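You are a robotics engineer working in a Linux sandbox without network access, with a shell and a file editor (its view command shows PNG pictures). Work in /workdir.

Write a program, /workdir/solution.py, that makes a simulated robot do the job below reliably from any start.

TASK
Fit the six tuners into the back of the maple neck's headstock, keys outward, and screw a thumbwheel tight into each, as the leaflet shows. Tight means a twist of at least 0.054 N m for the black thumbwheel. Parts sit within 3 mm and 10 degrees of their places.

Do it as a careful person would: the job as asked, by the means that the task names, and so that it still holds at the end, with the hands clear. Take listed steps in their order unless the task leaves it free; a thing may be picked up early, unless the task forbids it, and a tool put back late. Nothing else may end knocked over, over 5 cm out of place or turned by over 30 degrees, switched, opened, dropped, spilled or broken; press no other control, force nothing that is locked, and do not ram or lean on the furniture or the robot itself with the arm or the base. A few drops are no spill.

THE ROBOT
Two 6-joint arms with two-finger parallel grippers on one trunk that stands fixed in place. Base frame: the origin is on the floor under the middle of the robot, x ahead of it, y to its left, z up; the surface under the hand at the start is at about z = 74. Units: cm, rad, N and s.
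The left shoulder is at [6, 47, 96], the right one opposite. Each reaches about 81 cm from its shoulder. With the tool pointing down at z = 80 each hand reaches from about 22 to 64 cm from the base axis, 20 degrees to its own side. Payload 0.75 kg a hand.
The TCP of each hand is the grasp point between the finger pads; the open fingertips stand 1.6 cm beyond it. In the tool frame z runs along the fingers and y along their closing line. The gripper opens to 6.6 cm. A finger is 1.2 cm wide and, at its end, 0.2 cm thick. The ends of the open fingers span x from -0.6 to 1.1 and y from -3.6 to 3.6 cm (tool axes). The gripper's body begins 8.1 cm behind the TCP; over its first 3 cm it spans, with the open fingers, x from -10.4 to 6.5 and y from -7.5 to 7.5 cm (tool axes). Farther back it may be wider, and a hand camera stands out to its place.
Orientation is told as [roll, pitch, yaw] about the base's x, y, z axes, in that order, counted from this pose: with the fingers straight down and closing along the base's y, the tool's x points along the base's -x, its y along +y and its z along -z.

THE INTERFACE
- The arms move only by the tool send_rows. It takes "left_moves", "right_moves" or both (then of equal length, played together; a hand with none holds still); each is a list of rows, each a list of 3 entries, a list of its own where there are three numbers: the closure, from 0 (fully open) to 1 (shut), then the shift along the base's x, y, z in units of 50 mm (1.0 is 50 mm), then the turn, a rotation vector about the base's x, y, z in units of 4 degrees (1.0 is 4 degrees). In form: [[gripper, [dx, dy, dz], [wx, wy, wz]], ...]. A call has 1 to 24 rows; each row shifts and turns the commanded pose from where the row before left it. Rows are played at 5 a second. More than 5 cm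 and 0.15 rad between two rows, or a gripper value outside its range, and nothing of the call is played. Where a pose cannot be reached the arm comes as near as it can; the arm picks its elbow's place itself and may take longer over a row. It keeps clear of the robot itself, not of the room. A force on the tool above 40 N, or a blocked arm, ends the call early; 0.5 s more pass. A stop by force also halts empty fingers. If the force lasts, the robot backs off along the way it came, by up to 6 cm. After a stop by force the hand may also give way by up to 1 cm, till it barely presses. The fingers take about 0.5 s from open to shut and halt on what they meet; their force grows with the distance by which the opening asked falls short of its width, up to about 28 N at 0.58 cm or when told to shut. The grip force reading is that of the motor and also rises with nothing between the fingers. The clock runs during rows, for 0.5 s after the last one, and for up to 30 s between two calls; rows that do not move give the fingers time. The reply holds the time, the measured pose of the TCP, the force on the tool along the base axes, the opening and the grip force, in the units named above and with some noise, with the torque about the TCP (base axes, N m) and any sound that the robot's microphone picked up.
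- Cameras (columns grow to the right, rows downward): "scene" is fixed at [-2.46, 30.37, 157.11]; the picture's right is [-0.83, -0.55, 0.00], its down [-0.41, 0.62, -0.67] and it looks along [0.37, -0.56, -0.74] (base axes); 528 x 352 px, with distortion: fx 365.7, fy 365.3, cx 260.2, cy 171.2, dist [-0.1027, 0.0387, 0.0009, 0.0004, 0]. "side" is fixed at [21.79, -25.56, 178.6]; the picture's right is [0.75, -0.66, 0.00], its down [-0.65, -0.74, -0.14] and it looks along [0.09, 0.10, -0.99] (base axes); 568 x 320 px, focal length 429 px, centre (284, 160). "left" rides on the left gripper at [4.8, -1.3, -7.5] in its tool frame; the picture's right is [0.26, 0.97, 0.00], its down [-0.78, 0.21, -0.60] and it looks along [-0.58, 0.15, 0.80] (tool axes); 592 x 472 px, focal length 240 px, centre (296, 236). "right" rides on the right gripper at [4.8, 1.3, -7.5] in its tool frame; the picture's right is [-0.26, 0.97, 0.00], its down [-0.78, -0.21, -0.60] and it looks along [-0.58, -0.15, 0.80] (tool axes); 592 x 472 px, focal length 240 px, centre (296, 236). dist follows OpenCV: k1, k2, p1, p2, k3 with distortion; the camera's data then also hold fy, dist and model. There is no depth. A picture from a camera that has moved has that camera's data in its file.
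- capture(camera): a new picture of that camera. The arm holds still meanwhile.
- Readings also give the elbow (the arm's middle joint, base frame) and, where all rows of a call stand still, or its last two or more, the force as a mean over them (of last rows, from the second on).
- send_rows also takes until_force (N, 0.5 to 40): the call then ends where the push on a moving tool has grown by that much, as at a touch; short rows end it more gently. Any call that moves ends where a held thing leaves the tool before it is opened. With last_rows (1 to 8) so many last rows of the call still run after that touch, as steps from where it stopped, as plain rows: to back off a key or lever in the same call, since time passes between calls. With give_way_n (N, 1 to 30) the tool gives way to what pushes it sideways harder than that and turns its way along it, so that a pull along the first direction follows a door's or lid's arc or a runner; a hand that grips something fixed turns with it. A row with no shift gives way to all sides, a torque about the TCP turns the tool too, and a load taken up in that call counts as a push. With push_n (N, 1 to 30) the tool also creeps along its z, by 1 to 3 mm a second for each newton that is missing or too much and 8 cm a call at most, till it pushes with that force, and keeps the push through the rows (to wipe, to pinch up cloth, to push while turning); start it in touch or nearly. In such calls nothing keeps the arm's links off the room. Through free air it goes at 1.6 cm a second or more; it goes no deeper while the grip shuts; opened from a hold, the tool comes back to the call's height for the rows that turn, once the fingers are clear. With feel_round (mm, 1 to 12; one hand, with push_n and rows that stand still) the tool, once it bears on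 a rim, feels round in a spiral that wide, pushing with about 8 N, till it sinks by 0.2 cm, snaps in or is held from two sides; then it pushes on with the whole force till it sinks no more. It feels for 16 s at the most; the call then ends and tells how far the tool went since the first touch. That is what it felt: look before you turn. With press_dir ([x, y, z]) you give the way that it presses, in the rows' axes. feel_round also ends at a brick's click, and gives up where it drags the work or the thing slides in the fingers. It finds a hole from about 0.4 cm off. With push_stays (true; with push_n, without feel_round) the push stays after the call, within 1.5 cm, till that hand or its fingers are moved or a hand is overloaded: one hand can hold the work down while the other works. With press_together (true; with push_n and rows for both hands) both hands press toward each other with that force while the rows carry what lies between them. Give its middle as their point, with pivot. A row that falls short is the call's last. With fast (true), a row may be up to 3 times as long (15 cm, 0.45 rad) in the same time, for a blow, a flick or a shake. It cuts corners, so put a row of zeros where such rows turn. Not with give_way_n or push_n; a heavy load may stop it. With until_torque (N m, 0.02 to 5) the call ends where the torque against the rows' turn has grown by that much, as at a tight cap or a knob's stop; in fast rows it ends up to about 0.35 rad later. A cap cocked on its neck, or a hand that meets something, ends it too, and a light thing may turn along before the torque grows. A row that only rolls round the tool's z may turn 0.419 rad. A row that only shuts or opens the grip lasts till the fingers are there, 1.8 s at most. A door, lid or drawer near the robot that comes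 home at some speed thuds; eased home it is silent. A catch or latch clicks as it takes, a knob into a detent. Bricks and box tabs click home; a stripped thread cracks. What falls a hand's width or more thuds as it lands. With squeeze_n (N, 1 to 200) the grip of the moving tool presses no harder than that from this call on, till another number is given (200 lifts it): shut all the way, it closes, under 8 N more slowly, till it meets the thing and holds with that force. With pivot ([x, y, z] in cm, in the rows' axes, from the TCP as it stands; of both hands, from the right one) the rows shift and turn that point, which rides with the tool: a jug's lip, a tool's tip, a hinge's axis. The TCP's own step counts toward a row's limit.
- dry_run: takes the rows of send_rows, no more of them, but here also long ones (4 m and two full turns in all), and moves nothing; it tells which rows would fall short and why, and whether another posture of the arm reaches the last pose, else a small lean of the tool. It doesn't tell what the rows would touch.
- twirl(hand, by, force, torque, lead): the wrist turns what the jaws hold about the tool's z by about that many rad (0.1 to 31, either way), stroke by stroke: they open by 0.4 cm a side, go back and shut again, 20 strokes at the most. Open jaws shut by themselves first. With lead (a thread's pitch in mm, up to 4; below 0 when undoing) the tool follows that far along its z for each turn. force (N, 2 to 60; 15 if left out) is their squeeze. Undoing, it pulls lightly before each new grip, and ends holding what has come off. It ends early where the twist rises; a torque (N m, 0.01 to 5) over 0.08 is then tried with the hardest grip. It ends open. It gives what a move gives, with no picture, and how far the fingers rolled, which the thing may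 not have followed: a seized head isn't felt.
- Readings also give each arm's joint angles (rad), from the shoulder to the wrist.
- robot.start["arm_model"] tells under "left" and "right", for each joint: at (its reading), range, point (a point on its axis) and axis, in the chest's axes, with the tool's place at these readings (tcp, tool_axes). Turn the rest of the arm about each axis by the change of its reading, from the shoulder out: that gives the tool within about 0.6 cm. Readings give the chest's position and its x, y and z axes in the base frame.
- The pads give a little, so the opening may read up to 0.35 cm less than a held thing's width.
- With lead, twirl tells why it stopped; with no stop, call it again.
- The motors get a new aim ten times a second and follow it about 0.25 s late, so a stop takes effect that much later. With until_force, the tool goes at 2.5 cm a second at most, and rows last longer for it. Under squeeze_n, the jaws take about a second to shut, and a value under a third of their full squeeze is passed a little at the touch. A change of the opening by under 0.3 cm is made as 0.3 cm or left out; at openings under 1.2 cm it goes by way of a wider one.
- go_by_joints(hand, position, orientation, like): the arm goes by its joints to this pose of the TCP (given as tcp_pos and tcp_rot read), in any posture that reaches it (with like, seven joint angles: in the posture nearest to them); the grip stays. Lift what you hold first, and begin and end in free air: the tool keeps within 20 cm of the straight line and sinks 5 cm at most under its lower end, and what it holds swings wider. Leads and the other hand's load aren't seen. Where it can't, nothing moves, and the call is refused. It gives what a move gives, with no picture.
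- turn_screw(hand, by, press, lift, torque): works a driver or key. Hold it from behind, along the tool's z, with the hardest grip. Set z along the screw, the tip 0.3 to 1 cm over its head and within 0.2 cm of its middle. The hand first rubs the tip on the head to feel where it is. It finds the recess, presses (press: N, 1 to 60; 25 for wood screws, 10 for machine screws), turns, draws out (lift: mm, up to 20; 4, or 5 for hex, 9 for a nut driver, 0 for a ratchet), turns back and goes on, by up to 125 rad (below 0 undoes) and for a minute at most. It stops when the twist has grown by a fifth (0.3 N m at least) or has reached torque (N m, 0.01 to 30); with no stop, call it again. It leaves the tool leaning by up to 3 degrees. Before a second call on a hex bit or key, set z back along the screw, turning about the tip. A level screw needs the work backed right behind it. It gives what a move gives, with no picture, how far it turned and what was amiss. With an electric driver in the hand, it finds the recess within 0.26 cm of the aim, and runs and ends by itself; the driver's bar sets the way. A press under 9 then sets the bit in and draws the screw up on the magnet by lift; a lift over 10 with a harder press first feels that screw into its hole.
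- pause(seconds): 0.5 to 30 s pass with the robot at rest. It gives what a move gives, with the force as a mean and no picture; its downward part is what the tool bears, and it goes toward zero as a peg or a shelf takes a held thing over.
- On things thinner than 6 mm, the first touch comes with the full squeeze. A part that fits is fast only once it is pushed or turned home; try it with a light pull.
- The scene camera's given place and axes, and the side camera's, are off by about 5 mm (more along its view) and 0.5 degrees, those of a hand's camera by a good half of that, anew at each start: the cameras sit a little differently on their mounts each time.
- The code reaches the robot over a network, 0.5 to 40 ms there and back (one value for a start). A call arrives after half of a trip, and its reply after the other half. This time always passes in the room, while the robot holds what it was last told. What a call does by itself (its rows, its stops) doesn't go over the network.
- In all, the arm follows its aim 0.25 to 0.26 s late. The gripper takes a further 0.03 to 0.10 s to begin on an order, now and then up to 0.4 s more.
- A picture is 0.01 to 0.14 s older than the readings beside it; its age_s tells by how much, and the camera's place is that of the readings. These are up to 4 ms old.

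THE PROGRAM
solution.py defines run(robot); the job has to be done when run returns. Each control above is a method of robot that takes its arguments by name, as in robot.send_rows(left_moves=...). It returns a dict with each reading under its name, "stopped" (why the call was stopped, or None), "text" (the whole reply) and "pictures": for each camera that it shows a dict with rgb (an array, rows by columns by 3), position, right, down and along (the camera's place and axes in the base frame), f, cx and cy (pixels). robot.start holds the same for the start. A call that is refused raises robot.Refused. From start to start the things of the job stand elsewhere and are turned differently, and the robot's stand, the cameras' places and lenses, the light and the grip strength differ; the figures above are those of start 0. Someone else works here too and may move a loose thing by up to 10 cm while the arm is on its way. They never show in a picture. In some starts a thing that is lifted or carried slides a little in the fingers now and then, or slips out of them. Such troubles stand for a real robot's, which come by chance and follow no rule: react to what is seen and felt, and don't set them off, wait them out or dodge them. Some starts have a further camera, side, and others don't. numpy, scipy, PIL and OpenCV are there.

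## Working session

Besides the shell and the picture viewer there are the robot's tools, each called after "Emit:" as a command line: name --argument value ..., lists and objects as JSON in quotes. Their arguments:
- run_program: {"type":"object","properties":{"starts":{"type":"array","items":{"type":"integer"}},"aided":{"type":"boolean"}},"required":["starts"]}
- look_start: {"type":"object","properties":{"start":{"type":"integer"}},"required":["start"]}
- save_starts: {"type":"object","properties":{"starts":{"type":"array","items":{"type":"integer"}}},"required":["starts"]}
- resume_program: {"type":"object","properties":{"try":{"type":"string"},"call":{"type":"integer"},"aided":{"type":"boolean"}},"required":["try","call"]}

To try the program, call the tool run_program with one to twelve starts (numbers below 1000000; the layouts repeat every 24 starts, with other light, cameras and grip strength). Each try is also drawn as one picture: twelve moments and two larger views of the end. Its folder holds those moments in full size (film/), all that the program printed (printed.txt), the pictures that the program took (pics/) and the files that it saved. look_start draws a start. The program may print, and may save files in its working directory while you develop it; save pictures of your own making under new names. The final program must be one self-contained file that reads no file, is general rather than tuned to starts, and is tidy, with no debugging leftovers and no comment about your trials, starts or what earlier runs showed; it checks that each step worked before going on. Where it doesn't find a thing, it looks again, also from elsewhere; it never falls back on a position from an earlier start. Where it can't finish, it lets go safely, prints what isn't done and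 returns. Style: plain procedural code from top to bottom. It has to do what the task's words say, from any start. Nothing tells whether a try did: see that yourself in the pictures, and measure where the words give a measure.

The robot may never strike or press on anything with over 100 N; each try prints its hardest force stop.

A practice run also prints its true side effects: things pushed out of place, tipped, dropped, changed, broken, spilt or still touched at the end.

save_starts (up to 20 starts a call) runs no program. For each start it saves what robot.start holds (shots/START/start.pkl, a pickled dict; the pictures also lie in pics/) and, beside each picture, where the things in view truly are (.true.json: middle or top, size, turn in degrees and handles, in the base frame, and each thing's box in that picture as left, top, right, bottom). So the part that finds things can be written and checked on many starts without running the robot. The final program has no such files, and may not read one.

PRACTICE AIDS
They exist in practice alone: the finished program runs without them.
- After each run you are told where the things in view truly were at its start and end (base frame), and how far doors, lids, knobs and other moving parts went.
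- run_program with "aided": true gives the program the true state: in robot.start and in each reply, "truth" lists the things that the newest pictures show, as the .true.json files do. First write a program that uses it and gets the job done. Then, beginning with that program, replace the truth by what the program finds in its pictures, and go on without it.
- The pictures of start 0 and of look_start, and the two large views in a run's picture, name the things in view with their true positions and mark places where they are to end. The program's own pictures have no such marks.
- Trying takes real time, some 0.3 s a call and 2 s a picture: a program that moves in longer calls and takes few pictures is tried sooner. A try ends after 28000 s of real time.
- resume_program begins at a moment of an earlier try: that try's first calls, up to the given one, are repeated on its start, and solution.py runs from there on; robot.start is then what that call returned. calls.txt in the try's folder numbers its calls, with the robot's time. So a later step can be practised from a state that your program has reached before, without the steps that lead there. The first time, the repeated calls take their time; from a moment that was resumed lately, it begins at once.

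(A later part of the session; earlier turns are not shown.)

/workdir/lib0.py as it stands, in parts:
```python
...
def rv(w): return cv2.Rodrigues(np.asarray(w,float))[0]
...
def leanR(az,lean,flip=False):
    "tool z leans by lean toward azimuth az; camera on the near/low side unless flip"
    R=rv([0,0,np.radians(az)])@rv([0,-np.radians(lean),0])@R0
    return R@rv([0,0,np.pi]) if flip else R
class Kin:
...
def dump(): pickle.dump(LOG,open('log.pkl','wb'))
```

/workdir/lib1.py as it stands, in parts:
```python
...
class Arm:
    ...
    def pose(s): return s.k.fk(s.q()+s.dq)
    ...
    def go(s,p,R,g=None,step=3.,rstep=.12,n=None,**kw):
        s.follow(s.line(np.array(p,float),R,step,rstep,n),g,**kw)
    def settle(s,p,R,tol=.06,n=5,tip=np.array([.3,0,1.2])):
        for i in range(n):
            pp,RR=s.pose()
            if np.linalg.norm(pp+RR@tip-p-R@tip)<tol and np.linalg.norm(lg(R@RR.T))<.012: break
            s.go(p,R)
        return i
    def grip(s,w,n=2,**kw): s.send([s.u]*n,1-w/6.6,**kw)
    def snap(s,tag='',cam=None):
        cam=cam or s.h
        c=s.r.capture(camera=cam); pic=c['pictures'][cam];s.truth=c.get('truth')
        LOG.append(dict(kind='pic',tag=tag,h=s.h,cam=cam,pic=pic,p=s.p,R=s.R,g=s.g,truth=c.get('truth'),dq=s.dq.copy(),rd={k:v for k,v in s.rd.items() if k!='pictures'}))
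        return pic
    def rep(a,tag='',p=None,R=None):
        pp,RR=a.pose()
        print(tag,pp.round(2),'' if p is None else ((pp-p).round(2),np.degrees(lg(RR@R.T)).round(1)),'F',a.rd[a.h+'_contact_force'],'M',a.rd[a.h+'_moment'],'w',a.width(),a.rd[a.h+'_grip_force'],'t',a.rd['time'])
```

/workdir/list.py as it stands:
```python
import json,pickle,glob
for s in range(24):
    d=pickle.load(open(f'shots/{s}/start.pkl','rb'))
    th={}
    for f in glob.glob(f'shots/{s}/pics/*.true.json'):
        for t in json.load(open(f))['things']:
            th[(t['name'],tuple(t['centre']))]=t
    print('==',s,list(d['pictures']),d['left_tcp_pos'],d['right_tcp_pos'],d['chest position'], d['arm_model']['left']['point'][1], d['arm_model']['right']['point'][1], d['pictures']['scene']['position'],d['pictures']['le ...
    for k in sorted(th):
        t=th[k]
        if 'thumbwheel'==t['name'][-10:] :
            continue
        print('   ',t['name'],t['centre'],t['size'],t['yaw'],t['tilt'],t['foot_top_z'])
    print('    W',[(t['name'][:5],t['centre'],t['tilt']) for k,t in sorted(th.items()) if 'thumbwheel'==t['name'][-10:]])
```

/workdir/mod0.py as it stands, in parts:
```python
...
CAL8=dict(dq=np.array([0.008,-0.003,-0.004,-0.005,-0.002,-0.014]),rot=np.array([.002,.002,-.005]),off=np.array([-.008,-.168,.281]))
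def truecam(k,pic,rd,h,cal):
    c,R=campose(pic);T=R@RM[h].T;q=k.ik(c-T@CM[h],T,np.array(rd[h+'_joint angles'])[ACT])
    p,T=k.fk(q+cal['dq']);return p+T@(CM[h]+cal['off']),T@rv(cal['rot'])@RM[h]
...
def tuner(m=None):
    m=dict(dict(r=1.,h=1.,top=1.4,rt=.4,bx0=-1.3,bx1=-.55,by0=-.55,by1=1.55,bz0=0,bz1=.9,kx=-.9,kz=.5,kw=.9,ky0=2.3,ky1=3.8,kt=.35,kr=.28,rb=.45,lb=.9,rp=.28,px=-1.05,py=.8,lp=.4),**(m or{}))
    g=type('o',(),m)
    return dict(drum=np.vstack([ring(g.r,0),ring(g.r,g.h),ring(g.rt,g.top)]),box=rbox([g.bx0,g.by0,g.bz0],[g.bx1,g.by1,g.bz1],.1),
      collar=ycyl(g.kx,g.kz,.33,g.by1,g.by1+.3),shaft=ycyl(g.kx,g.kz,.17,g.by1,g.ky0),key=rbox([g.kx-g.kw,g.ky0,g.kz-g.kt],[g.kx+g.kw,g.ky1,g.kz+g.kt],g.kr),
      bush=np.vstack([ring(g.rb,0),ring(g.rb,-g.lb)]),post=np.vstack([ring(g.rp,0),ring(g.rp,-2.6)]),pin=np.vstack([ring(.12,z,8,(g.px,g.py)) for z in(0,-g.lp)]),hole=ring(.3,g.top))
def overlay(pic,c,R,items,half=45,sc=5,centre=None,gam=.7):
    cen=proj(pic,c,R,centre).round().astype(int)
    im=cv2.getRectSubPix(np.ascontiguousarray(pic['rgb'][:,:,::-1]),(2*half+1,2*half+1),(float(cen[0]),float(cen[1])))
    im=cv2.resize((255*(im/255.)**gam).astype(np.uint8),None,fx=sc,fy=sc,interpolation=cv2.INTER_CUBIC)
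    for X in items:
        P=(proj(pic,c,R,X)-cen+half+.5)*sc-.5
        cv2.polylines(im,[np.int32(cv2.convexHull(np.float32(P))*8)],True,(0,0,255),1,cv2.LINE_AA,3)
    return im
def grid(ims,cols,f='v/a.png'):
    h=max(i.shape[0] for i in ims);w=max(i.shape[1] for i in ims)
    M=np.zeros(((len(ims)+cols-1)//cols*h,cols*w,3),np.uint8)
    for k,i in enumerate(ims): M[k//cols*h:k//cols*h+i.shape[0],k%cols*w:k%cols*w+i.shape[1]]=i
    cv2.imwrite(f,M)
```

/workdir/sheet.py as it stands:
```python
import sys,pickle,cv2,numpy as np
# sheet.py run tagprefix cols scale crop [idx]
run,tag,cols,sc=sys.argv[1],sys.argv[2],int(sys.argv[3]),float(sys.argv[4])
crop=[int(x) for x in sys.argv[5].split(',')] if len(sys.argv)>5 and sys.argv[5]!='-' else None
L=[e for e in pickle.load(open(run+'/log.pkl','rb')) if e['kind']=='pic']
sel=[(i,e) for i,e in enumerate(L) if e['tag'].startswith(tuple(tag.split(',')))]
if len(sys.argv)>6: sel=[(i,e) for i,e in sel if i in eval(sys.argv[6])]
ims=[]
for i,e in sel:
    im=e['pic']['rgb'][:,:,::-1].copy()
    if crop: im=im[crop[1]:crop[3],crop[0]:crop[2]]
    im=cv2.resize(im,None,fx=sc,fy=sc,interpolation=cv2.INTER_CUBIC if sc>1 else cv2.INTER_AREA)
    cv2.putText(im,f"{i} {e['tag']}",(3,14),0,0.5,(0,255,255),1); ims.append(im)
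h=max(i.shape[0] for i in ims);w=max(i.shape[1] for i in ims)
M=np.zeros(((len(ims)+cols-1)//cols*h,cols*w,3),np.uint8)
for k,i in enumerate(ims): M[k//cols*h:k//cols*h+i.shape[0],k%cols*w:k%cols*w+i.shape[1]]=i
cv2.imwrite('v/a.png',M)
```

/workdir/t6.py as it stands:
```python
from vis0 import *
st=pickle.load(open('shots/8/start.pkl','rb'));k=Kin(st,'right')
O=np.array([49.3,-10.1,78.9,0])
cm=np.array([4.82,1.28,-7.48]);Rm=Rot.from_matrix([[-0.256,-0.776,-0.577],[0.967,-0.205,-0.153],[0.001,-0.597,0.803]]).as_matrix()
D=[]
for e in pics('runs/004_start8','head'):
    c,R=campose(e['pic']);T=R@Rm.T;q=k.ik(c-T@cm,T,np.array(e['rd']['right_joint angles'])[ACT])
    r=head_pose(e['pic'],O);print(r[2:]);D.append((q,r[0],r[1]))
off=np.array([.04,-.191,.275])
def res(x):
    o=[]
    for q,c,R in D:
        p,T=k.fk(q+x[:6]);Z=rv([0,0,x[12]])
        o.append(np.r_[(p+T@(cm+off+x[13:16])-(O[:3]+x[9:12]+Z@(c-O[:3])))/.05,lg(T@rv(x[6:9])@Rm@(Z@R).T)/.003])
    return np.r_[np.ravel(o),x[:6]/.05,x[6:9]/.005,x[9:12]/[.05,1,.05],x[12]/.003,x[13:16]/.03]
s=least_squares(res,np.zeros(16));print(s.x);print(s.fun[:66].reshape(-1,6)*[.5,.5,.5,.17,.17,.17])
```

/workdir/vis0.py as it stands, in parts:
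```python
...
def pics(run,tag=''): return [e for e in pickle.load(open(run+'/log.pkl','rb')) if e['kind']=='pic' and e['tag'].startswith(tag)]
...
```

```bash
cd /workdir && cat > t8.py <<'EOF'
from mod0 import *
st=pickle.load(open('shots/8/start.pkl','rb'));k=Kin(st,'right')
E=pics('runs/004_start8')
cams={i:truecam(k,E[i]['pic'],E[i]['rd'],'right',CAL8) for i in range(11,31)}
tip=np.array([38.196,-23.195,75.671]);hole=np.array([38.616,-19.271,75.609]);key=np.array([35.305,-19.81,75.172]);pin=np.array([37.466,-20.93,74.705])
z=(hole-tip)/np.linalg.norm(hole-tip);o=tip+2.6*z
# bass: mirrored y
kk=key-o;kk-=z*(kk@z);a=np.arctan2(-3.05,-.9)
e1=kk/np.linalg.norm(kk);e2=np.cross(z,e1)
x=np.cos(a)*e1-np.sin(a)*e2;y=np.cross(z,x);R=np.c_[x,y,z]
print(R,(key-o)@R,(pin-o)@R)
M=tuner()
ims=[]
for i in range(20,31):
    ims.append(overlay(E[i]['pic'],*cams[i],[],half=55,sc=4,centre=o+R@[0,-1.3,-.5]))
grid(ims,4,'v/b.png')
ims=[]
for i in range(20,31):
    ims.append(overlay(E[i]['pic'],*cams[i],[o+(X*[1,-1,1])@R.T for X in M.values()],half=55,sc=4,centre=o+R@[0,-1.3,-.5]))
grid(ims,4)
EOF
python t8.py
```

```text
[[ 0.149  0.983  0.106]
 [-0.    -0.108  0.994]
 [ 0.989 -0.148 -0.016]] [-0.924 -3.133  0.466] [-1.064 -0.818 -0.411]
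```

View /workdir/v/a.png

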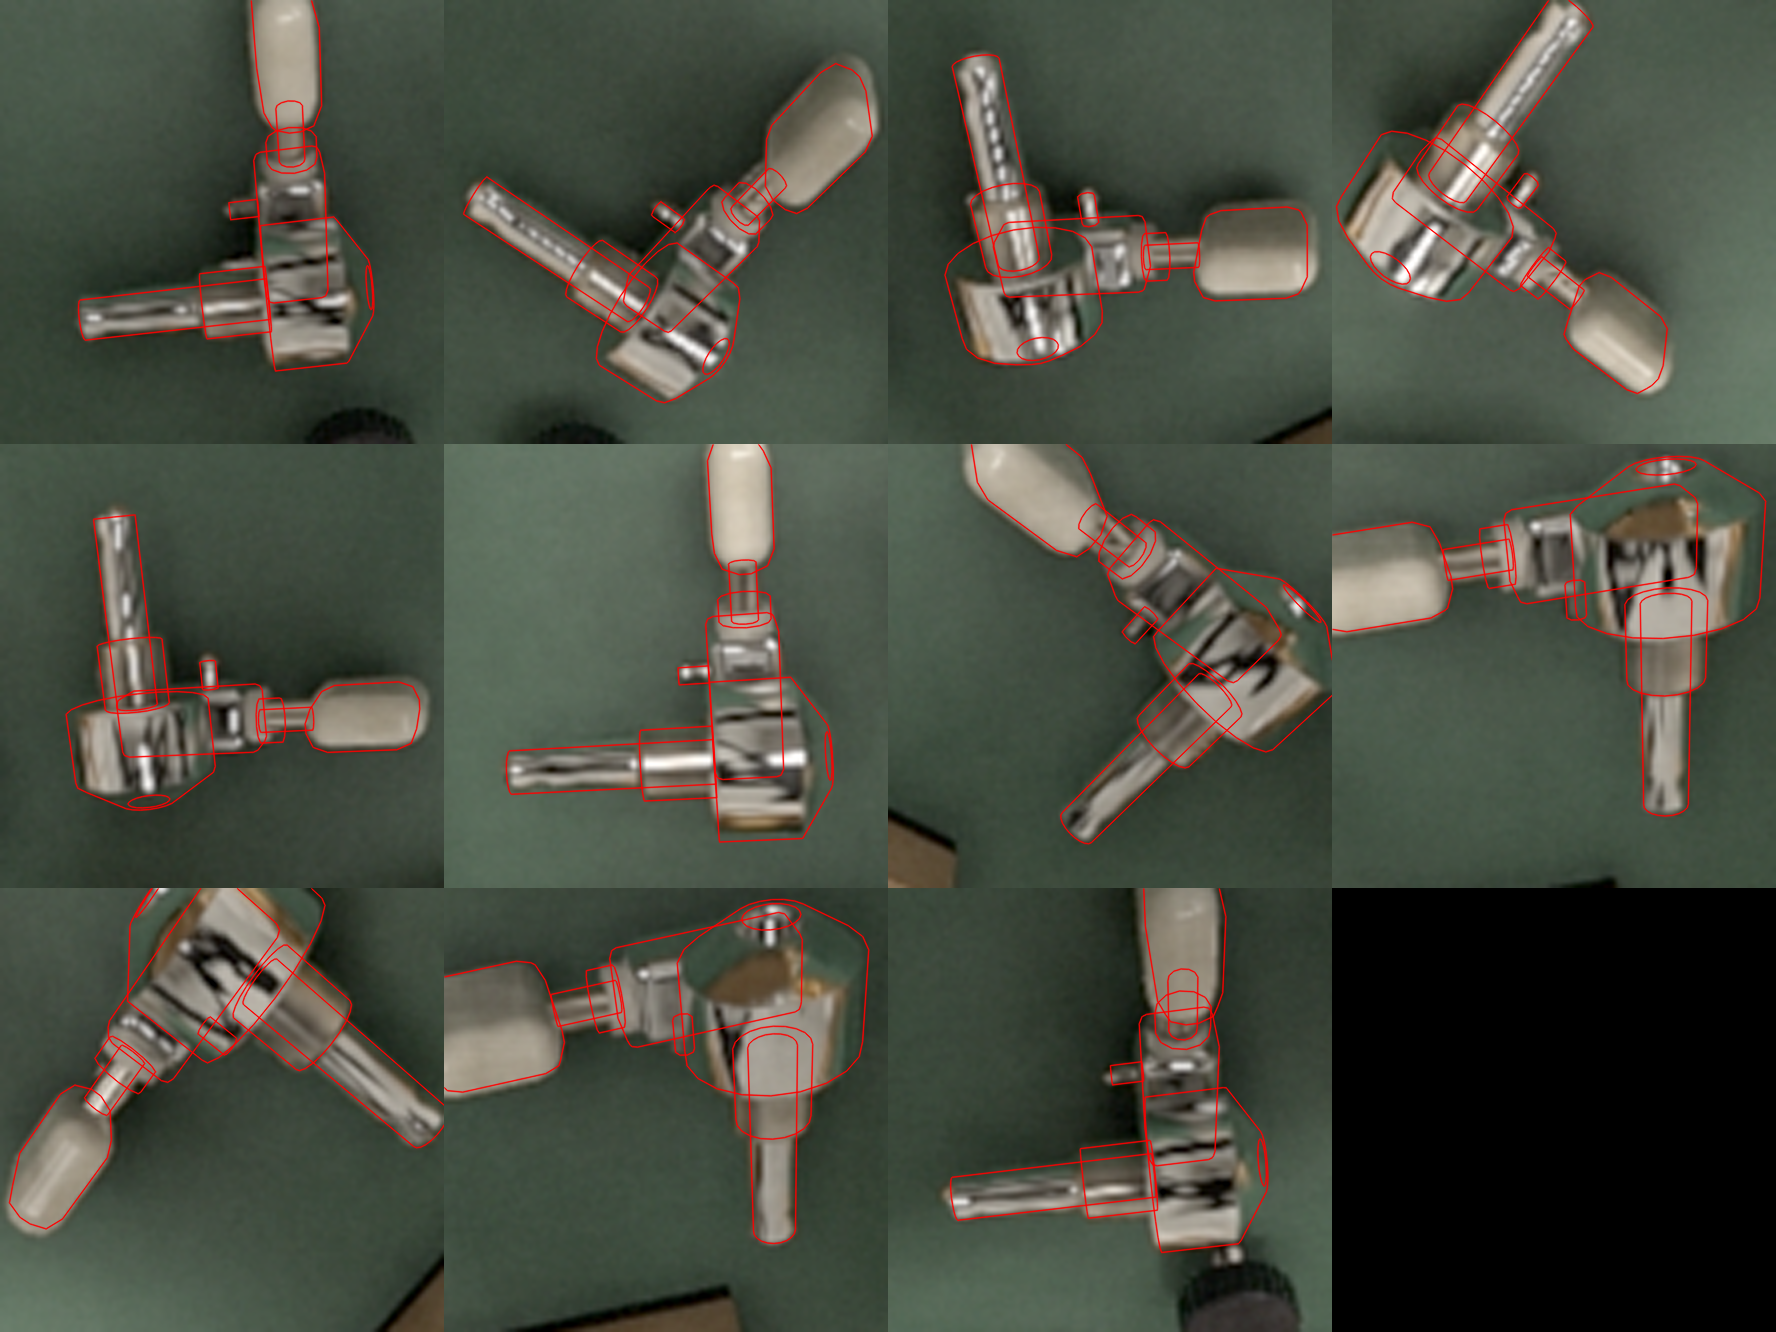

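View /workdir/v/b.png

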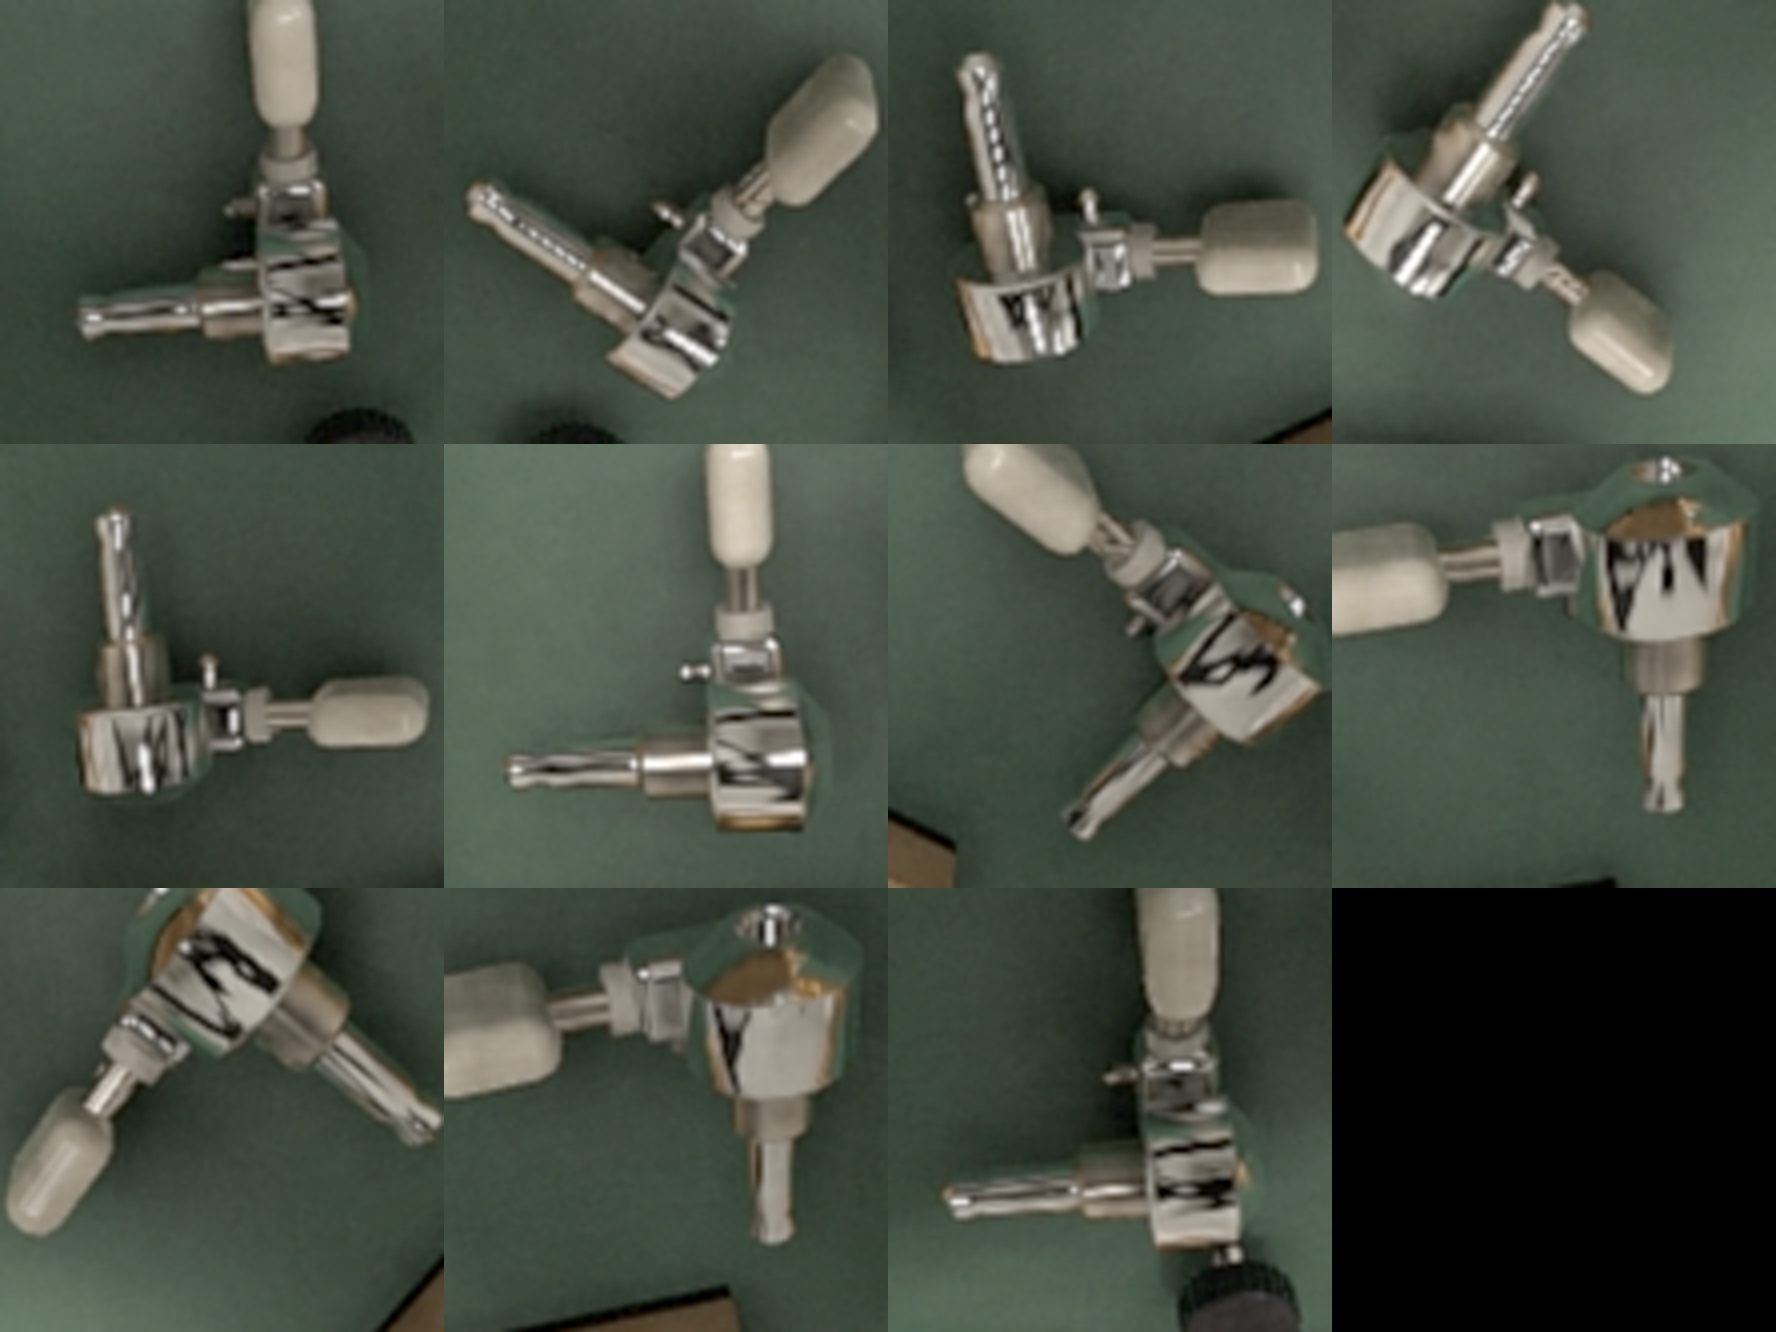

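```bash
cd /workdir && sed -i 's/r=1.,h=1.,top=1.4/r=.95,h=1.05,top=1.4/; s/ky0=2.3,ky1=3.8/ky0=2.35,ky1=3.87/' mod0.py && python list.py 2>/dev/null | sed -n '/^== 8/,/^== 9/p' && cat > sh.py <<'EOF'
import sys,re
# sh.py: print the true middle of things compactly
EOF
cat > e6.py <<'EOF'
def things(a,name):
    return [t for t in a.truth if name in t['name']]
def show(a,tag,name,near):
    a.snap(tag);t=min(things(a,name),key=lambda t:np.linalg.norm(np.array(t['centre'])-near),default=None)
    a.rep(tag);print('     ',t and (t['centre'],t['yaw'],t['tilt']))
    return t
def run(robot):
    L=Arm(robot,'left');A=Arm(robot,'right');A.dq=np.array([0.008,-0.003,-0.004,-0.005,-0.002,-0.014])
    L.go([30,25,100],leanR(0,0))
    T=[t for t in robot.start['truth'] if t['name'].startswith('treble') and t['tilt']<10]
    print(T)
    try:
      for t,lean,hole in zip(T,(0,40),([52.03,-13.83,78.9],[52.02,-9.83,78.9])):
        Z=rv([0,0,np.radians(t['yaw'])]);o=np.array(t['centre'])-Z@[-.4,1.45,-.6]
        az=t['yaw']+90;R=leanR(az,lean);tip=np.array([.3,0,1.62])
        gp=np.array([-.175,.15+(.4 if lean else 0),.2+(.3 if lean else 0)])
        p=o+Z@gp-R@tip
        A.go(p+[0,0,8],R,g=1-3.6/6.6);A.go(p+[0,0,2],R);A.settle(p+[0,0,2],R);show(A,'above','treble',o)
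        A.go(p,R,step=.5);A.settle(p,R,.1);A.rep('at',p,R);show(A,'at','treble',o)
        pp,RR=A.pose();ot=RR.T@(o-pp);Rt=RR.T@Z
        A.grip(0,4);show(A,'shut','treble',o)
        A.go(p+[0,0,1.5],R,step=.5);show(A,'lift','treble',o)
        A.go(p+[0,0,6],R,step=1);show(A,'lift','treble',p+[0,0,6])
        R=leanR(0,lean);Z=rv([0,0,-np.pi/2]);hole=np.array(hole);p=hole+Z@gp-R@tip
        A.go(p+[0,0,5],R);show(A,'over','treble',p+[0,0,5])
        A.go(p+[0,0,3],R);A.settle(p+[0,0,3],R);A.rep('over',p+[0,0,3],R);show(A,'over','treble',p+[0,0,3])
        for z in(2,1.2,.7,.3,0,-.3):
            A.go(p+[0,0,z],R,step=.3);A.rep('z',p+[0,0,z],R);show(A,'in%.1f'%z,'treble',p)
        A.grip(3.2,3);show(A,'open','treble',p)
        A.go(p+[0,0,5],R,step=1);show(A,'up','treble',p)
    finally: dump()
EOF
cat lib0.py lib1.py e6.py > solution.py
```

```text
== 8 ['scene', 'right', 'left', 'side'] [35.33, 1.54, 97.81] [36.77, -34.55, 104.27] [-0.0, 0.0, 96.02] [6.0, 47.0, 0.0] [6.0, -47.0, 0.0] [ -6.52  26.37 141.04] 240.2 (472, 592, 3)
    bass side tuner [29.4, -3.2, 76.6] [2.8, 4.8, 4.0] -72.0 0 [74.6, 78.6]
    bass side tuner [31.1, -8.4, 76.6] [2.8, 4.8, 4.0] -72.0 0 [74.6, 78.6]
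    bass side tuner [36.7, -21.2, 75.3] [2.8, 4.8, 4.0] -7.0 90 [73.5, 77.0]
    maple guitar neck [49.3, -34.2, 77.6] [64.5, 8.4, 2.7] -90.0 0 [76.3, 78.9]
    red tape gun [40.7, 14.4, 76.9] [30.7, 12.5, 5.8] 2.0 0 [74.0, 79.8]
    thumbwheel block [33.3, -32.0, 74.8] [13.2, 8.0, 1.6] -90.0 0 [74.0, 75.6]
    treble side tuner [36.4, -0.9, 76.6] [2.8, 4.8, 4.0] -72.0 0 [74.6, 78.6]
    treble side tuner [38.1, -6.1, 76.6] [2.8, 4.8, 4.0] -72.0 0 [74.6, 78.6]
    treble side tuner [39.9, -11.3, 76.6] [2.8, 4.8, 4.0] -72.0 0 [74.6, 78.6]
    tuner block [34.7, -7.4, 75.6] [16.5, 8.0, 3.2] -72.0 0 [74.0, 77.2]
    W [('black', [27.1, -21.9, 74.8], 0), ('black', [31.9, -54.2, 74.8], 0), ('black', [35.9, -44.1, 74.8], 0), ('black', [37.9, -57.1, 74.8], 0), ('black', [39.2, -50.2, 74.8], 0), ('black', [41.8, -19.8, 74.8], 0)]
== 9 ['scene', 'right', 'left', 'side'] [28.96, 2.13, 104.79] [33.94, -24.55, 104.29] [0.0, -0.01, 95.99] [6.0, 47.0, 0.0] [6.0, -47.0, 0.0] [ 61.77  33.04 147.7 ] 240.2 (472, 592, 3)
```

Emit:
run_program --starts '[8]' --aided true

```text
start 8: the program ran to its end; ended at 93 s after 84 calls; force stops 0; side effects: none; picture: runs/008_start8/film.png
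truly, at the start (base frame, cm): treble side tuner middle [36.4, -0.9, 76.6], turned -72.0 degrees; treble side tuner middle [38.1, -6.1, 76.6], turned -72.0 degrees; treble side tuner middle [39.9, -11.3, 76.6], turned -72.0 degrees; bass side tuner middle [29.4, -3.2, 76.6], turned -72.0 degrees; bass side tuner middle [31.1, -8.4, 76.6], turned -72.0 degrees; bass side tuner middle [36.7, -21.2, 75.3], turned -7.0 degrees; black thumbwheel middle [41.8, -19.8, 74.8], turned -151.0 degrees; black thumbwheel middle [39.2, -50.2, 74.8], turned 156.0 degrees; black thumbwheel middle [31.9, -54.2, 74.8], turned 135.0 degrees; black thumbwheel middle [27.1, -21.9, 74.8], turned 170.0 degrees; black thumbwheel middle [35.9, -44.1, 74.8], turned -82.0 degrees; black thumbwheel middle [37.9, -57.1, 74.8], turned 130.0 degrees; tuner block middle [34.7, -7.4, 75.6], turned -72.0 degrees; red tape gun middle [40.7, 14.4, 76.9], turned 2.0 degrees; maple guitar neck middle [49.3, -34.2, 77.6], turned -90.0 degrees; thumbwheel block middle [33.3, -32.0, 74.8], turned -90.0 degrees
truly, at the end (base frame, cm): treble side tuner middle [53.6, -13.6, 78.0], turned -90.0 degrees; treble side tuner middle [53.6, -9.6, 78.0], turned -91.0 degrees; treble side tuner middle [39.8, -11.3, 76.6], turned -72.0 degrees; bass side tuner middle [29.4, -3.2, 76.6], turned -72.0 degrees; bass side tuner middle [31.1, -8.4, 76.6], turned -72.0 degrees; bass side tuner middle [36.7, -21.2, 75.3], turned -7.0 degrees; black thumbwheel middle [41.8, -19.8, 74.8], turned -151.0 degrees; black thumbwheel middle [39.2, -50.2, 74.8], turned 156.0 degrees; black thumbwheel middle [31.9, -54.2, 74.8], turned 135.0 degrees; black thumbwheel middle [27.1, -21.9, 74.8], turned 170.0 degrees; black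 thumbwheel middle [35.9, -44.1, 74.8], turned -82.0 degrees; black thumbwheel middle [37.9, -57.1, 74.8], turned 130.0 degrees; tuner block middle [34.7, -7.5, 75.6], turned -72.0 degrees; tuner leaflet middle [66.9, -23.5, 87.3], turned -88.0 degrees; red tape gun middle [40.7, 14.4, 76.9], turned 2.0 degrees; maple guitar neck middle [49.3, -34.2, 77.6], turned -90.0 degrees
truly, parts that move: brown carton right bottom flap turns from 90 (shut) to 0 (open) degrees: -0 at the start, -0 to -0 on the way, -0 at the end; brown carton back bottom flap turns from 90 (shut) to 0 (open) degrees: 0 at the start, 0 to 0 on the way, 0 at the end
([38.1, -6.1, 76.6], -72.0, 1)
lift [36.55 -6.91 80.48]  F [0.9, 2.9, -2.0] M [-0.29, -0.22, -0.21] w 2.24 32.9 t 66.8
      ([38.1, -6.2, 77.9], -72.0, 0)
lift [36.52 -6.75 85.12]  F [1.1, 3.4, -1.9] M [-0.22, -0.16, -0.15] w 2.24 33.2 t 69.0
      ([38.1, -6.0, 82.5], -72.0, 1)
over [51.42 -9.53 85.57]  F [0.5, 1.6, -1.7] M [0.06, -0.06, 0.02] w 2.24 33.0 t 71.3
      ([53.2, -9.5, 82.9], -90.0, 1)
over [51.78 -9.63 83.81] (array([ 0.03,  0.02, -0.03]), array([ 0.1, -0.2,  0.1])) F [4.5, 5.2, -2.1] M [-0.11, 0.03, -0.13] w 2.24 32.6 t 78.0
over [51.78 -9.63 83.81]  F [4.5, 5.2, -2.1] M [-0.11, 0.03, -0.13] w 2.24 32.6 t 78.0
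      ([53.6, -9.6, 81.2], -90.0, 1)
z [51.71 -9.75 83.04] (array([-0.05, -0.09,  0.21]), array([-0.1,  0. , -0.1])) F [-0.3, -2.0, -1.5] M [0.32, -0.12, 0.3] w 2.24 33.5 t 80.0
in2.0 [51.71 -9.75 83.04]  F [-0.3, -2.0, -1.5] M [0.32, -0.12, 0.3] w 2.24 33.5 t 80.0
      ([53.5, -9.7, 80.4], -90.0, 1)
z [51.67 -9.77 81.69] (array([-0.09, -0.12, -0.34]), array([-0.4,  0.4,  0. ])) F [2.5, 3.1, -3.0] M [-0.12, 0.0, -0.08] w 2.24 32.8 t 81.9
in1.2 [51.67 -9.77 81.69]  F [2.5, 3.1, -3.0] M [-0.12, 0.0, -0.08] w 2.24 32.8 t 81.9
      ([53.4, -9.7, 79.0], -90.0, 1)
z [51.75 -9.59 81.64] (array([-0.01,  0.06,  0.11]), array([ 0.3,  0.1, -0. ])) F [-1.5, -2.2, -0.7] M [0.28, 0.03, 0.19] w 2.24 32.8 t 83.3
in0.7 [51.75 -9.59 81.64]  F [-1.5, -2.2, -0.7] M [0.28, 0.03, 0.19] w 2.24 32.8 t 83.3
      ([53.5, -9.5, 79.0], -90.0, 1)
z [51.84 -9.63 81.49] (array([0.08, 0.03, 0.36]), array([ 0.1, -0.4,  0. ])) F [-6.0, -7.5, 1.1] M [0.29, -0.07, 0.3] w 2.24 33.4 t 84.9
in0.3 [51.84 -9.63 81.49]  F [-6.0, -7.5, 1.1] M [0.29, -0.07, 0.3] w 2.24 33.4 t 84.9
      ([53.6, -9.5, 78.8], -90.0, 1)
z [51.91 -9.6  81.48] (array([0.15, 0.06, 0.65]), array([ 0.2, -0.4, -0.1])) F [-6.4, -6.8, 3.8] M [0.35, 0.07, 0.22] w 2.24 33.3 t 86.6
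in0.0 [51.91 -9.6  81.48]  F [-6.4, -6.8, 3.8] M [0.35, 0.07, 0.22] w 2.24 33.3 t 86.6
      ([53.7, -9.5, 78.8], -90.0, 1)
z [51.98 -9.58 81.47] (array([0.22, 0.08, 0.94]), array([ 0.1, -1. , -0. ])) F [-5.8, -3.0, 12.1] M [-0.32, 0.09, -0.06] w 2.2 32.9 t 88.6
in-0.3 [51.98 -9.58 81.47]  F [-5.8, -3.0, 12.1] M [-0.32, 0.09, -0.06] w 2.2 32.9 t 88.6
      ([53.7, -9.5, 78.8], -90.0, 1)
open [51.96 -9.58 81.51]  F [-0.7, -2.2, -0.2] M [0.31, 0.03, 0.19] w 3.22 0.1 t 90.8
      ([53.6, -9.6, 78.0], -91.0, 0)
up [51.34 -9.56 84.57]  F [-4.0, -5.3, -2.8] M [0.28, -0.16, 0.3] w 3.22 0.1 t 92.9
      ([53.6, -9.6, 78.0], -91.0, 0)
```

```bash
cd /workdir && cut -c1-200 runs/008_start8/printed.txt | head -48; python sheet.py runs/008_start8 above,at,shut,lift,over,in,open,up 6 1.0 150,110,450,340
```

```text
[{'name': 'treble side tuner', 'centre': [36.4, -0.9, 76.6], 'size': [2.8, 4.8, 4.0], 'yaw': -72.0, 'tilt': 0, 'foot_top_z': [74.6, 78.6]}, {'name': 'treble side tuner', 'centre': [38.1, -6.1, 76.6], 
above [35.42 -1.56 80.81]  F [7.4, 11.6, -2.7] M [-0.26, 0.06, 0.08] w 3.6 0.1 t 15.4
      ([36.4, -0.9, 76.6], -72.0, 0)
at [35.53 -1.41 78.99] (array([ 0.02,  0.01, -0.03]), array([ 0.2,  0.1, -0.2])) F [9.8, 15.0, 4.4] M [-0.52, 0.24, -0.05] w 3.6 0.1 t 20.0
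at [35.53 -1.41 78.99]  F [9.8, 15.0, 4.4] M [-0.52, 0.24, -0.05] w 3.6 0.1 t 20.0
      ([36.4, -0.9, 76.6], -72.0, 0)
shut [35.54 -1.4  79.02]  F [-4.7, -6.2, -0.6] M [0.34, -0.15, 0.02] w 2.2 32.8 t 21.5
      ([36.4, -0.9, 76.6], -71.0, 0)
lift [35.51 -1.56 80.21]  F [-0.3, -1.2, -3.0] M [0.02, 0.11, 0.02] w 2.2 33.1 t 23.3
      ([36.4, -1.1, 77.8], -71.0, 0)
lift [35.68 -1.31 84.87]  F [5.4, 9.2, -1.0] M [-0.18, 0.0, -0.01] w 2.2 32.7 t 25.4
      ([36.6, -0.9, 82.5], -71.0, 0)
over [ 52.25 -13.38  85.89]  F [4.5, 4.4, 1.3] M [-0.12, 0.29, 0.05] w 2.2 32.1 t 28.0
      ([53.2, -13.4, 83.4], -89.0, 0)
over [ 52.4  -13.67  83.59] (array([-0.08, -0.02, -0.13]), array([ 0. ,  0.3, -0.1])) F [1.6, 2.8, -2.8] M [0.02, 0.0, -0.03] w 2.2 33.2 t 36.2
over [ 52.4  -13.67  83.59]  F [1.6, 2.8, -2.8] M [0.02, 0.0, -0.03] w 2.2 33.2 t 36.2
      ([53.3, -13.7, 81.1], -89.0, 0)
z [ 52.55 -13.74  82.59] (array([ 0.07, -0.08, -0.13]), array([-0.3, -0. , -0.1])) F [16.8, 12.2, -0.5] M [-0.22, 0.32, 0.05] w 2.2 32.4 t 38.0
in2.0 [ 52.55 -13.74  82.59]  F [16.8, 12.2, -0.5] M [-0.22, 0.32, 0.05] w 2.2 32.4 t 38.0
      ([53.5, -13.7, 80.1], -89.0, 0)
z [ 52.46 -13.64  82.02] (array([-0.02,  0.02,  0.1 ]), array([ 0.2, -0.1, -0.1])) F [-13.0, -9.0, -2.7] M [0.25, -0.31, -0.05] w 2.2 32.9 t 39.7
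in1.2 [ 52.46 -13.64  82.02]  F [-13.0, -9.0, -2.7] M [0.25, -0.31, -0.05] w 2.2 32.9 t 39.7
      ([53.4, -13.6, 79.5], -89.0, 0)
z [ 52.67 -13.63  81.7 ] (array([0.19, 0.03, 0.28]), array([ 0.4, -0.4, -0.1])) F [-8.9, -7.0, -2.1] M [0.24, -0.35, -0.03] w 2.2 32.7 t 41.3
in0.7 [ 52.67 -13.63  81.7 ]  F [-8.9, -7.0, -2.1] M [0.24, -0.35, -0.03] w 2.2 32.7 t 41.3
      ([53.6, -13.6, 79.2], -89.0, 0)
z [ 52.47 -13.61  81.11] (array([-0.01,  0.04,  0.09]), array([ 0.2, -0.1,  0. ])) F [-9.6, -5.3, -3.0] M [0.4, -0.36, 0.02] w 2.2 33.1 t 43.0
in0.3 [ 52.47 -13.61  81.11]  F [-9.6, -5.3, -3.0] M [0.4, -0.36, 0.02] w 2.2 33.1 t 43.0
      ([53.4, -13.6, 78.6], -89.0, 0)
z [ 52.48 -13.6   80.93] (array([-0.  ,  0.05,  0.21]), array([0.1, 0.2, 0.2])) F [-15.9, -9.5, -2.3] M [0.2, -0.41, -0.04] w 2.2 32.6 t 44.6
in0.0 [ 52.48 -13.6   80.93]  F [-15.9, -9.5, -2.3] M [0.2, -0.41, -0.04] w 2.2 32.6 t 44.6
      ([53.4, -13.6, 78.4], -89.0, 0)
z [ 52.65 -13.62  80.85] (array([0.17, 0.03, 0.43]), array([ 0.2, -0.2, -0. ])) F [-22.9, -12.8, -0.3] M [0.19, -0.29, -0.03] w 2.2 33.1 t 46.1
in-0.3 [ 52.65 -13.62  80.85]  F [-22.9, -12.8, -0.3] M [0.19, -0.29, -0.03] w 2.2 33.1 t 46.1
      ([53.6, -13.6, 78.4], -89.0, 0)
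open [ 52.65 -13.62  80.9 ]  F [-4.8, -4.4, -1.4] M [0.21, -0.25, 0.01] w 3.22 0.0 t 48.3
      ([53.6, -13.6, 78.0], -90.0, 0)
up [ 52.67 -13.96  85.41]  F [-13.8, -10.0, -3.2] M [0.21, -0.34, 0.02] w 3.22 0.0 t 50.5
      ([53.6, -13.6, 78.0], -90.0, 0)
above [36.53 -6.82 81.13]  F [4.0, 6.9, -2.2] M [0.13, 0.14, 0.08] w 3.6 0.0 t 58.9
      ([38.1, -6.1, 76.6], -72.0, 0)
at [36.58 -6.83 79.21] (array([0.04, 0.01, 0.08]), array([ 0.1, -0. , -0.1])) F [-0.3, -0.5, -0.7] M [-0.22, -0.23, -0.28] w 3.6 0.1 t 63.5
at [36.58 -6.83 79.21]  F [-0.3, -0.5, -0.7] M [-0.22, -0.23, -0.28] w 3.6 0.1 t 63.5
      ([38.1, -6.1, 76.6], -72.0, 0)
shut [36.56 -6.81 79.22]  F [-1.9, -1.6, -0.1] M [-0.15, -0.17, -0.11] w 2.24 33.1 t 65.1
      ([38.1, -6.1, 76.6], -72.0, 1)
lift [36.55 -6.91 80.48]  F [0.9, 2.9, -2.0] M [-0.29, -0.22, -0.21] w 2.24 32.9 t 66.8
      ([38.1, -6.2, 77.9], -72.0, 0)
```

View /workdir/v/a.png

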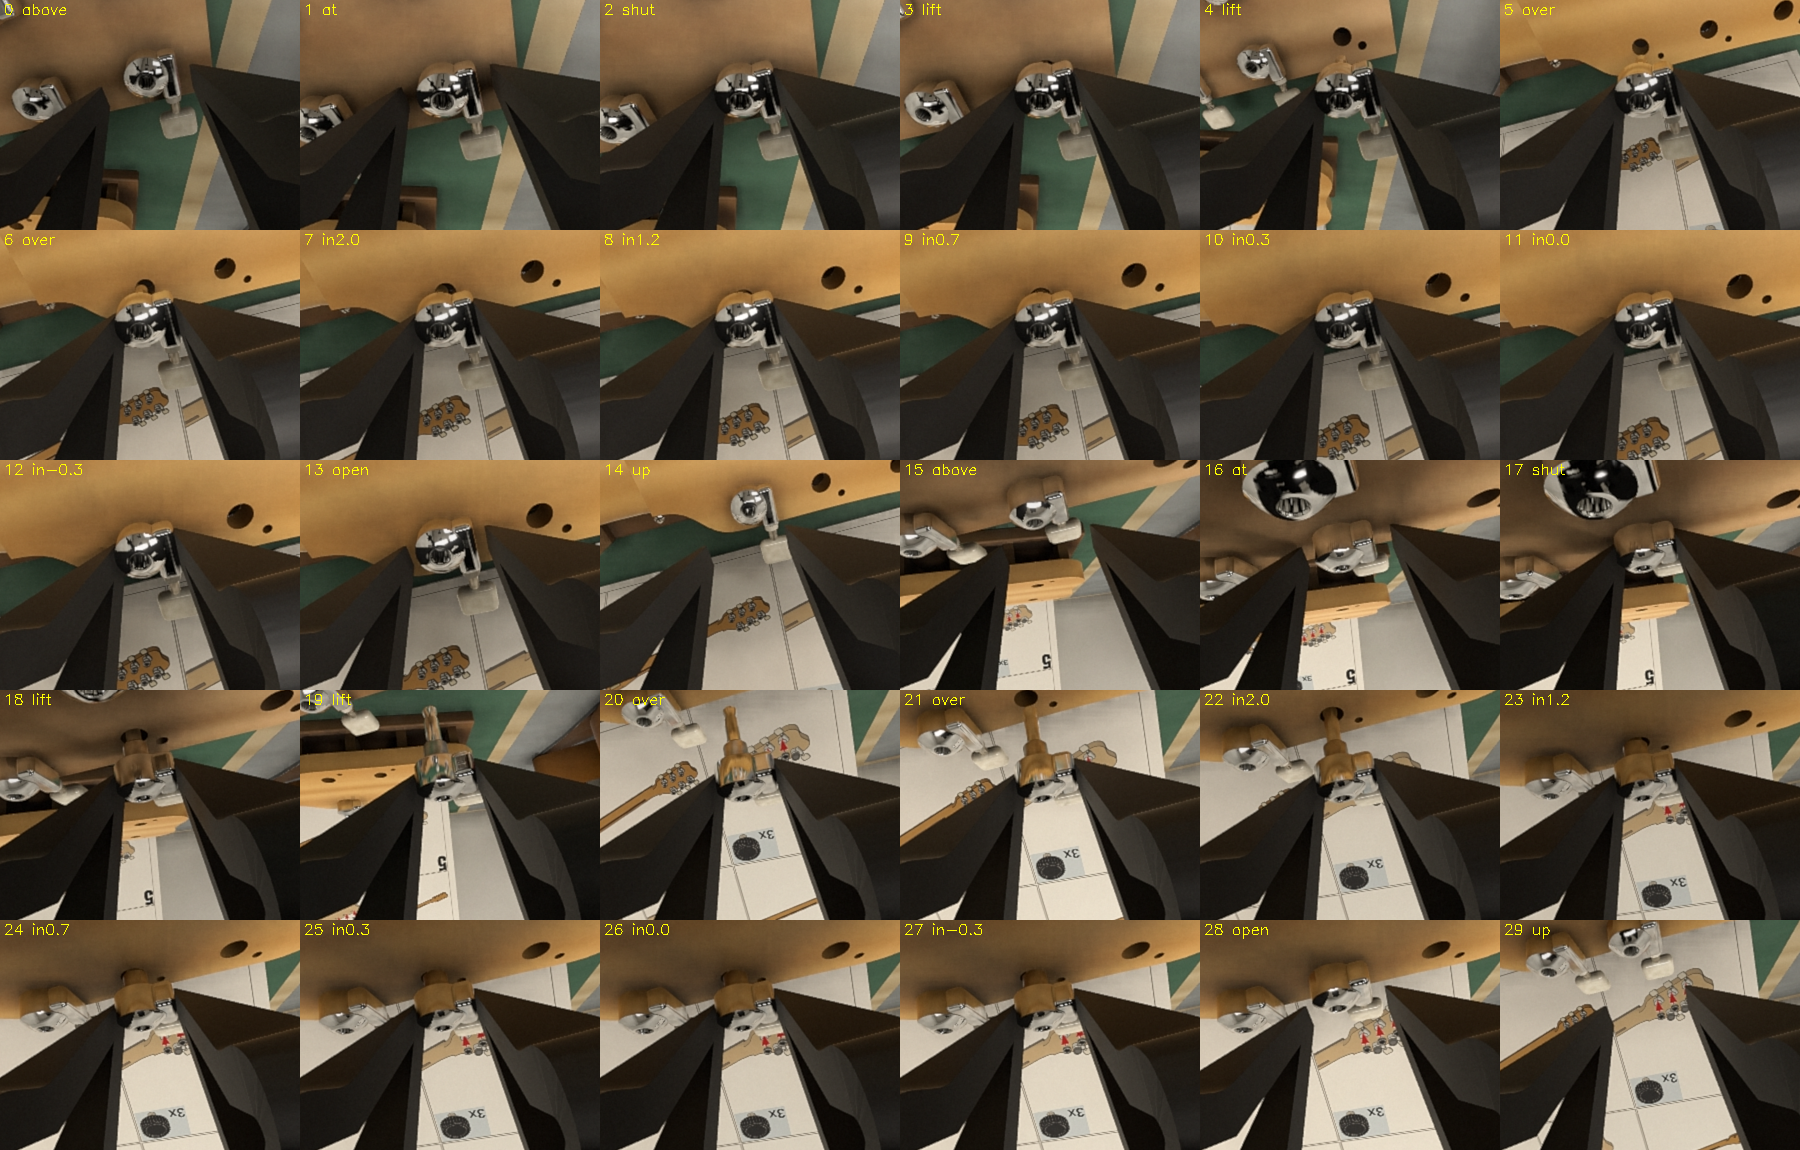

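```bash
cd /workdir && sed -i 's/78.9,0\])/78.6,0])/' t6.py && python t6.py | tail -13 && cat > t9.py <<'EOF'
from mod0 import *
st=pickle.load(open('shots/8/start.pkl','rb'));k=Kin(st,'right')
E=pics('runs/004_start8')
cams={i:truecam(k,E[i]['pic'],E[i]['rd'],'right',CAL8) for i in range(11,31)}
ims=[]
for i in range(20,31):
    ims.append(overlay(E[i]['pic'],*cams[i],[],half=35,sc=5,centre=np.array([42,-19.65,74.9]),gam=.5))
grid(ims,4)
EOF
python t9.py
```

```text
(10, np.float64(0.036901064256066575))
[ 0.009  0.003 -0.006 -0.005 -0.005 -0.014  0.002  0.001 -0.004  0.031  0.348  0.013  0.004 -0.045  0.022  0.016]
[[-0.041  0.572  0.076 -0.085 -0.044 -0.002]
 [ 0.077  0.29   0.25  -0.077  0.038  0.026]
 [-0.164  0.175  0.233 -0.042 -0.     0.02 ]
 [-0.347 -0.226 -0.096  0.026 -0.014 -0.004]
 [ 0.102 -0.278 -0.244  0.047  0.003  0.002]
 [ 0.362 -0.454  0.113  0.074  0.041  0.002]
 [ 0.273 -0.224 -0.045 -0.039  0.045 -0.015]
 [-0.132 -0.35  -0.133  0.079 -0.073  0.043]
 [-0.249  0.321  0.004 -0.017 -0.009 -0.015]
 [ 0.394  0.106 -0.068 -0.061  0.001 -0.018]
 [ 0.034  0.079  0.036 -0.003  0.055 -0.003]]
```

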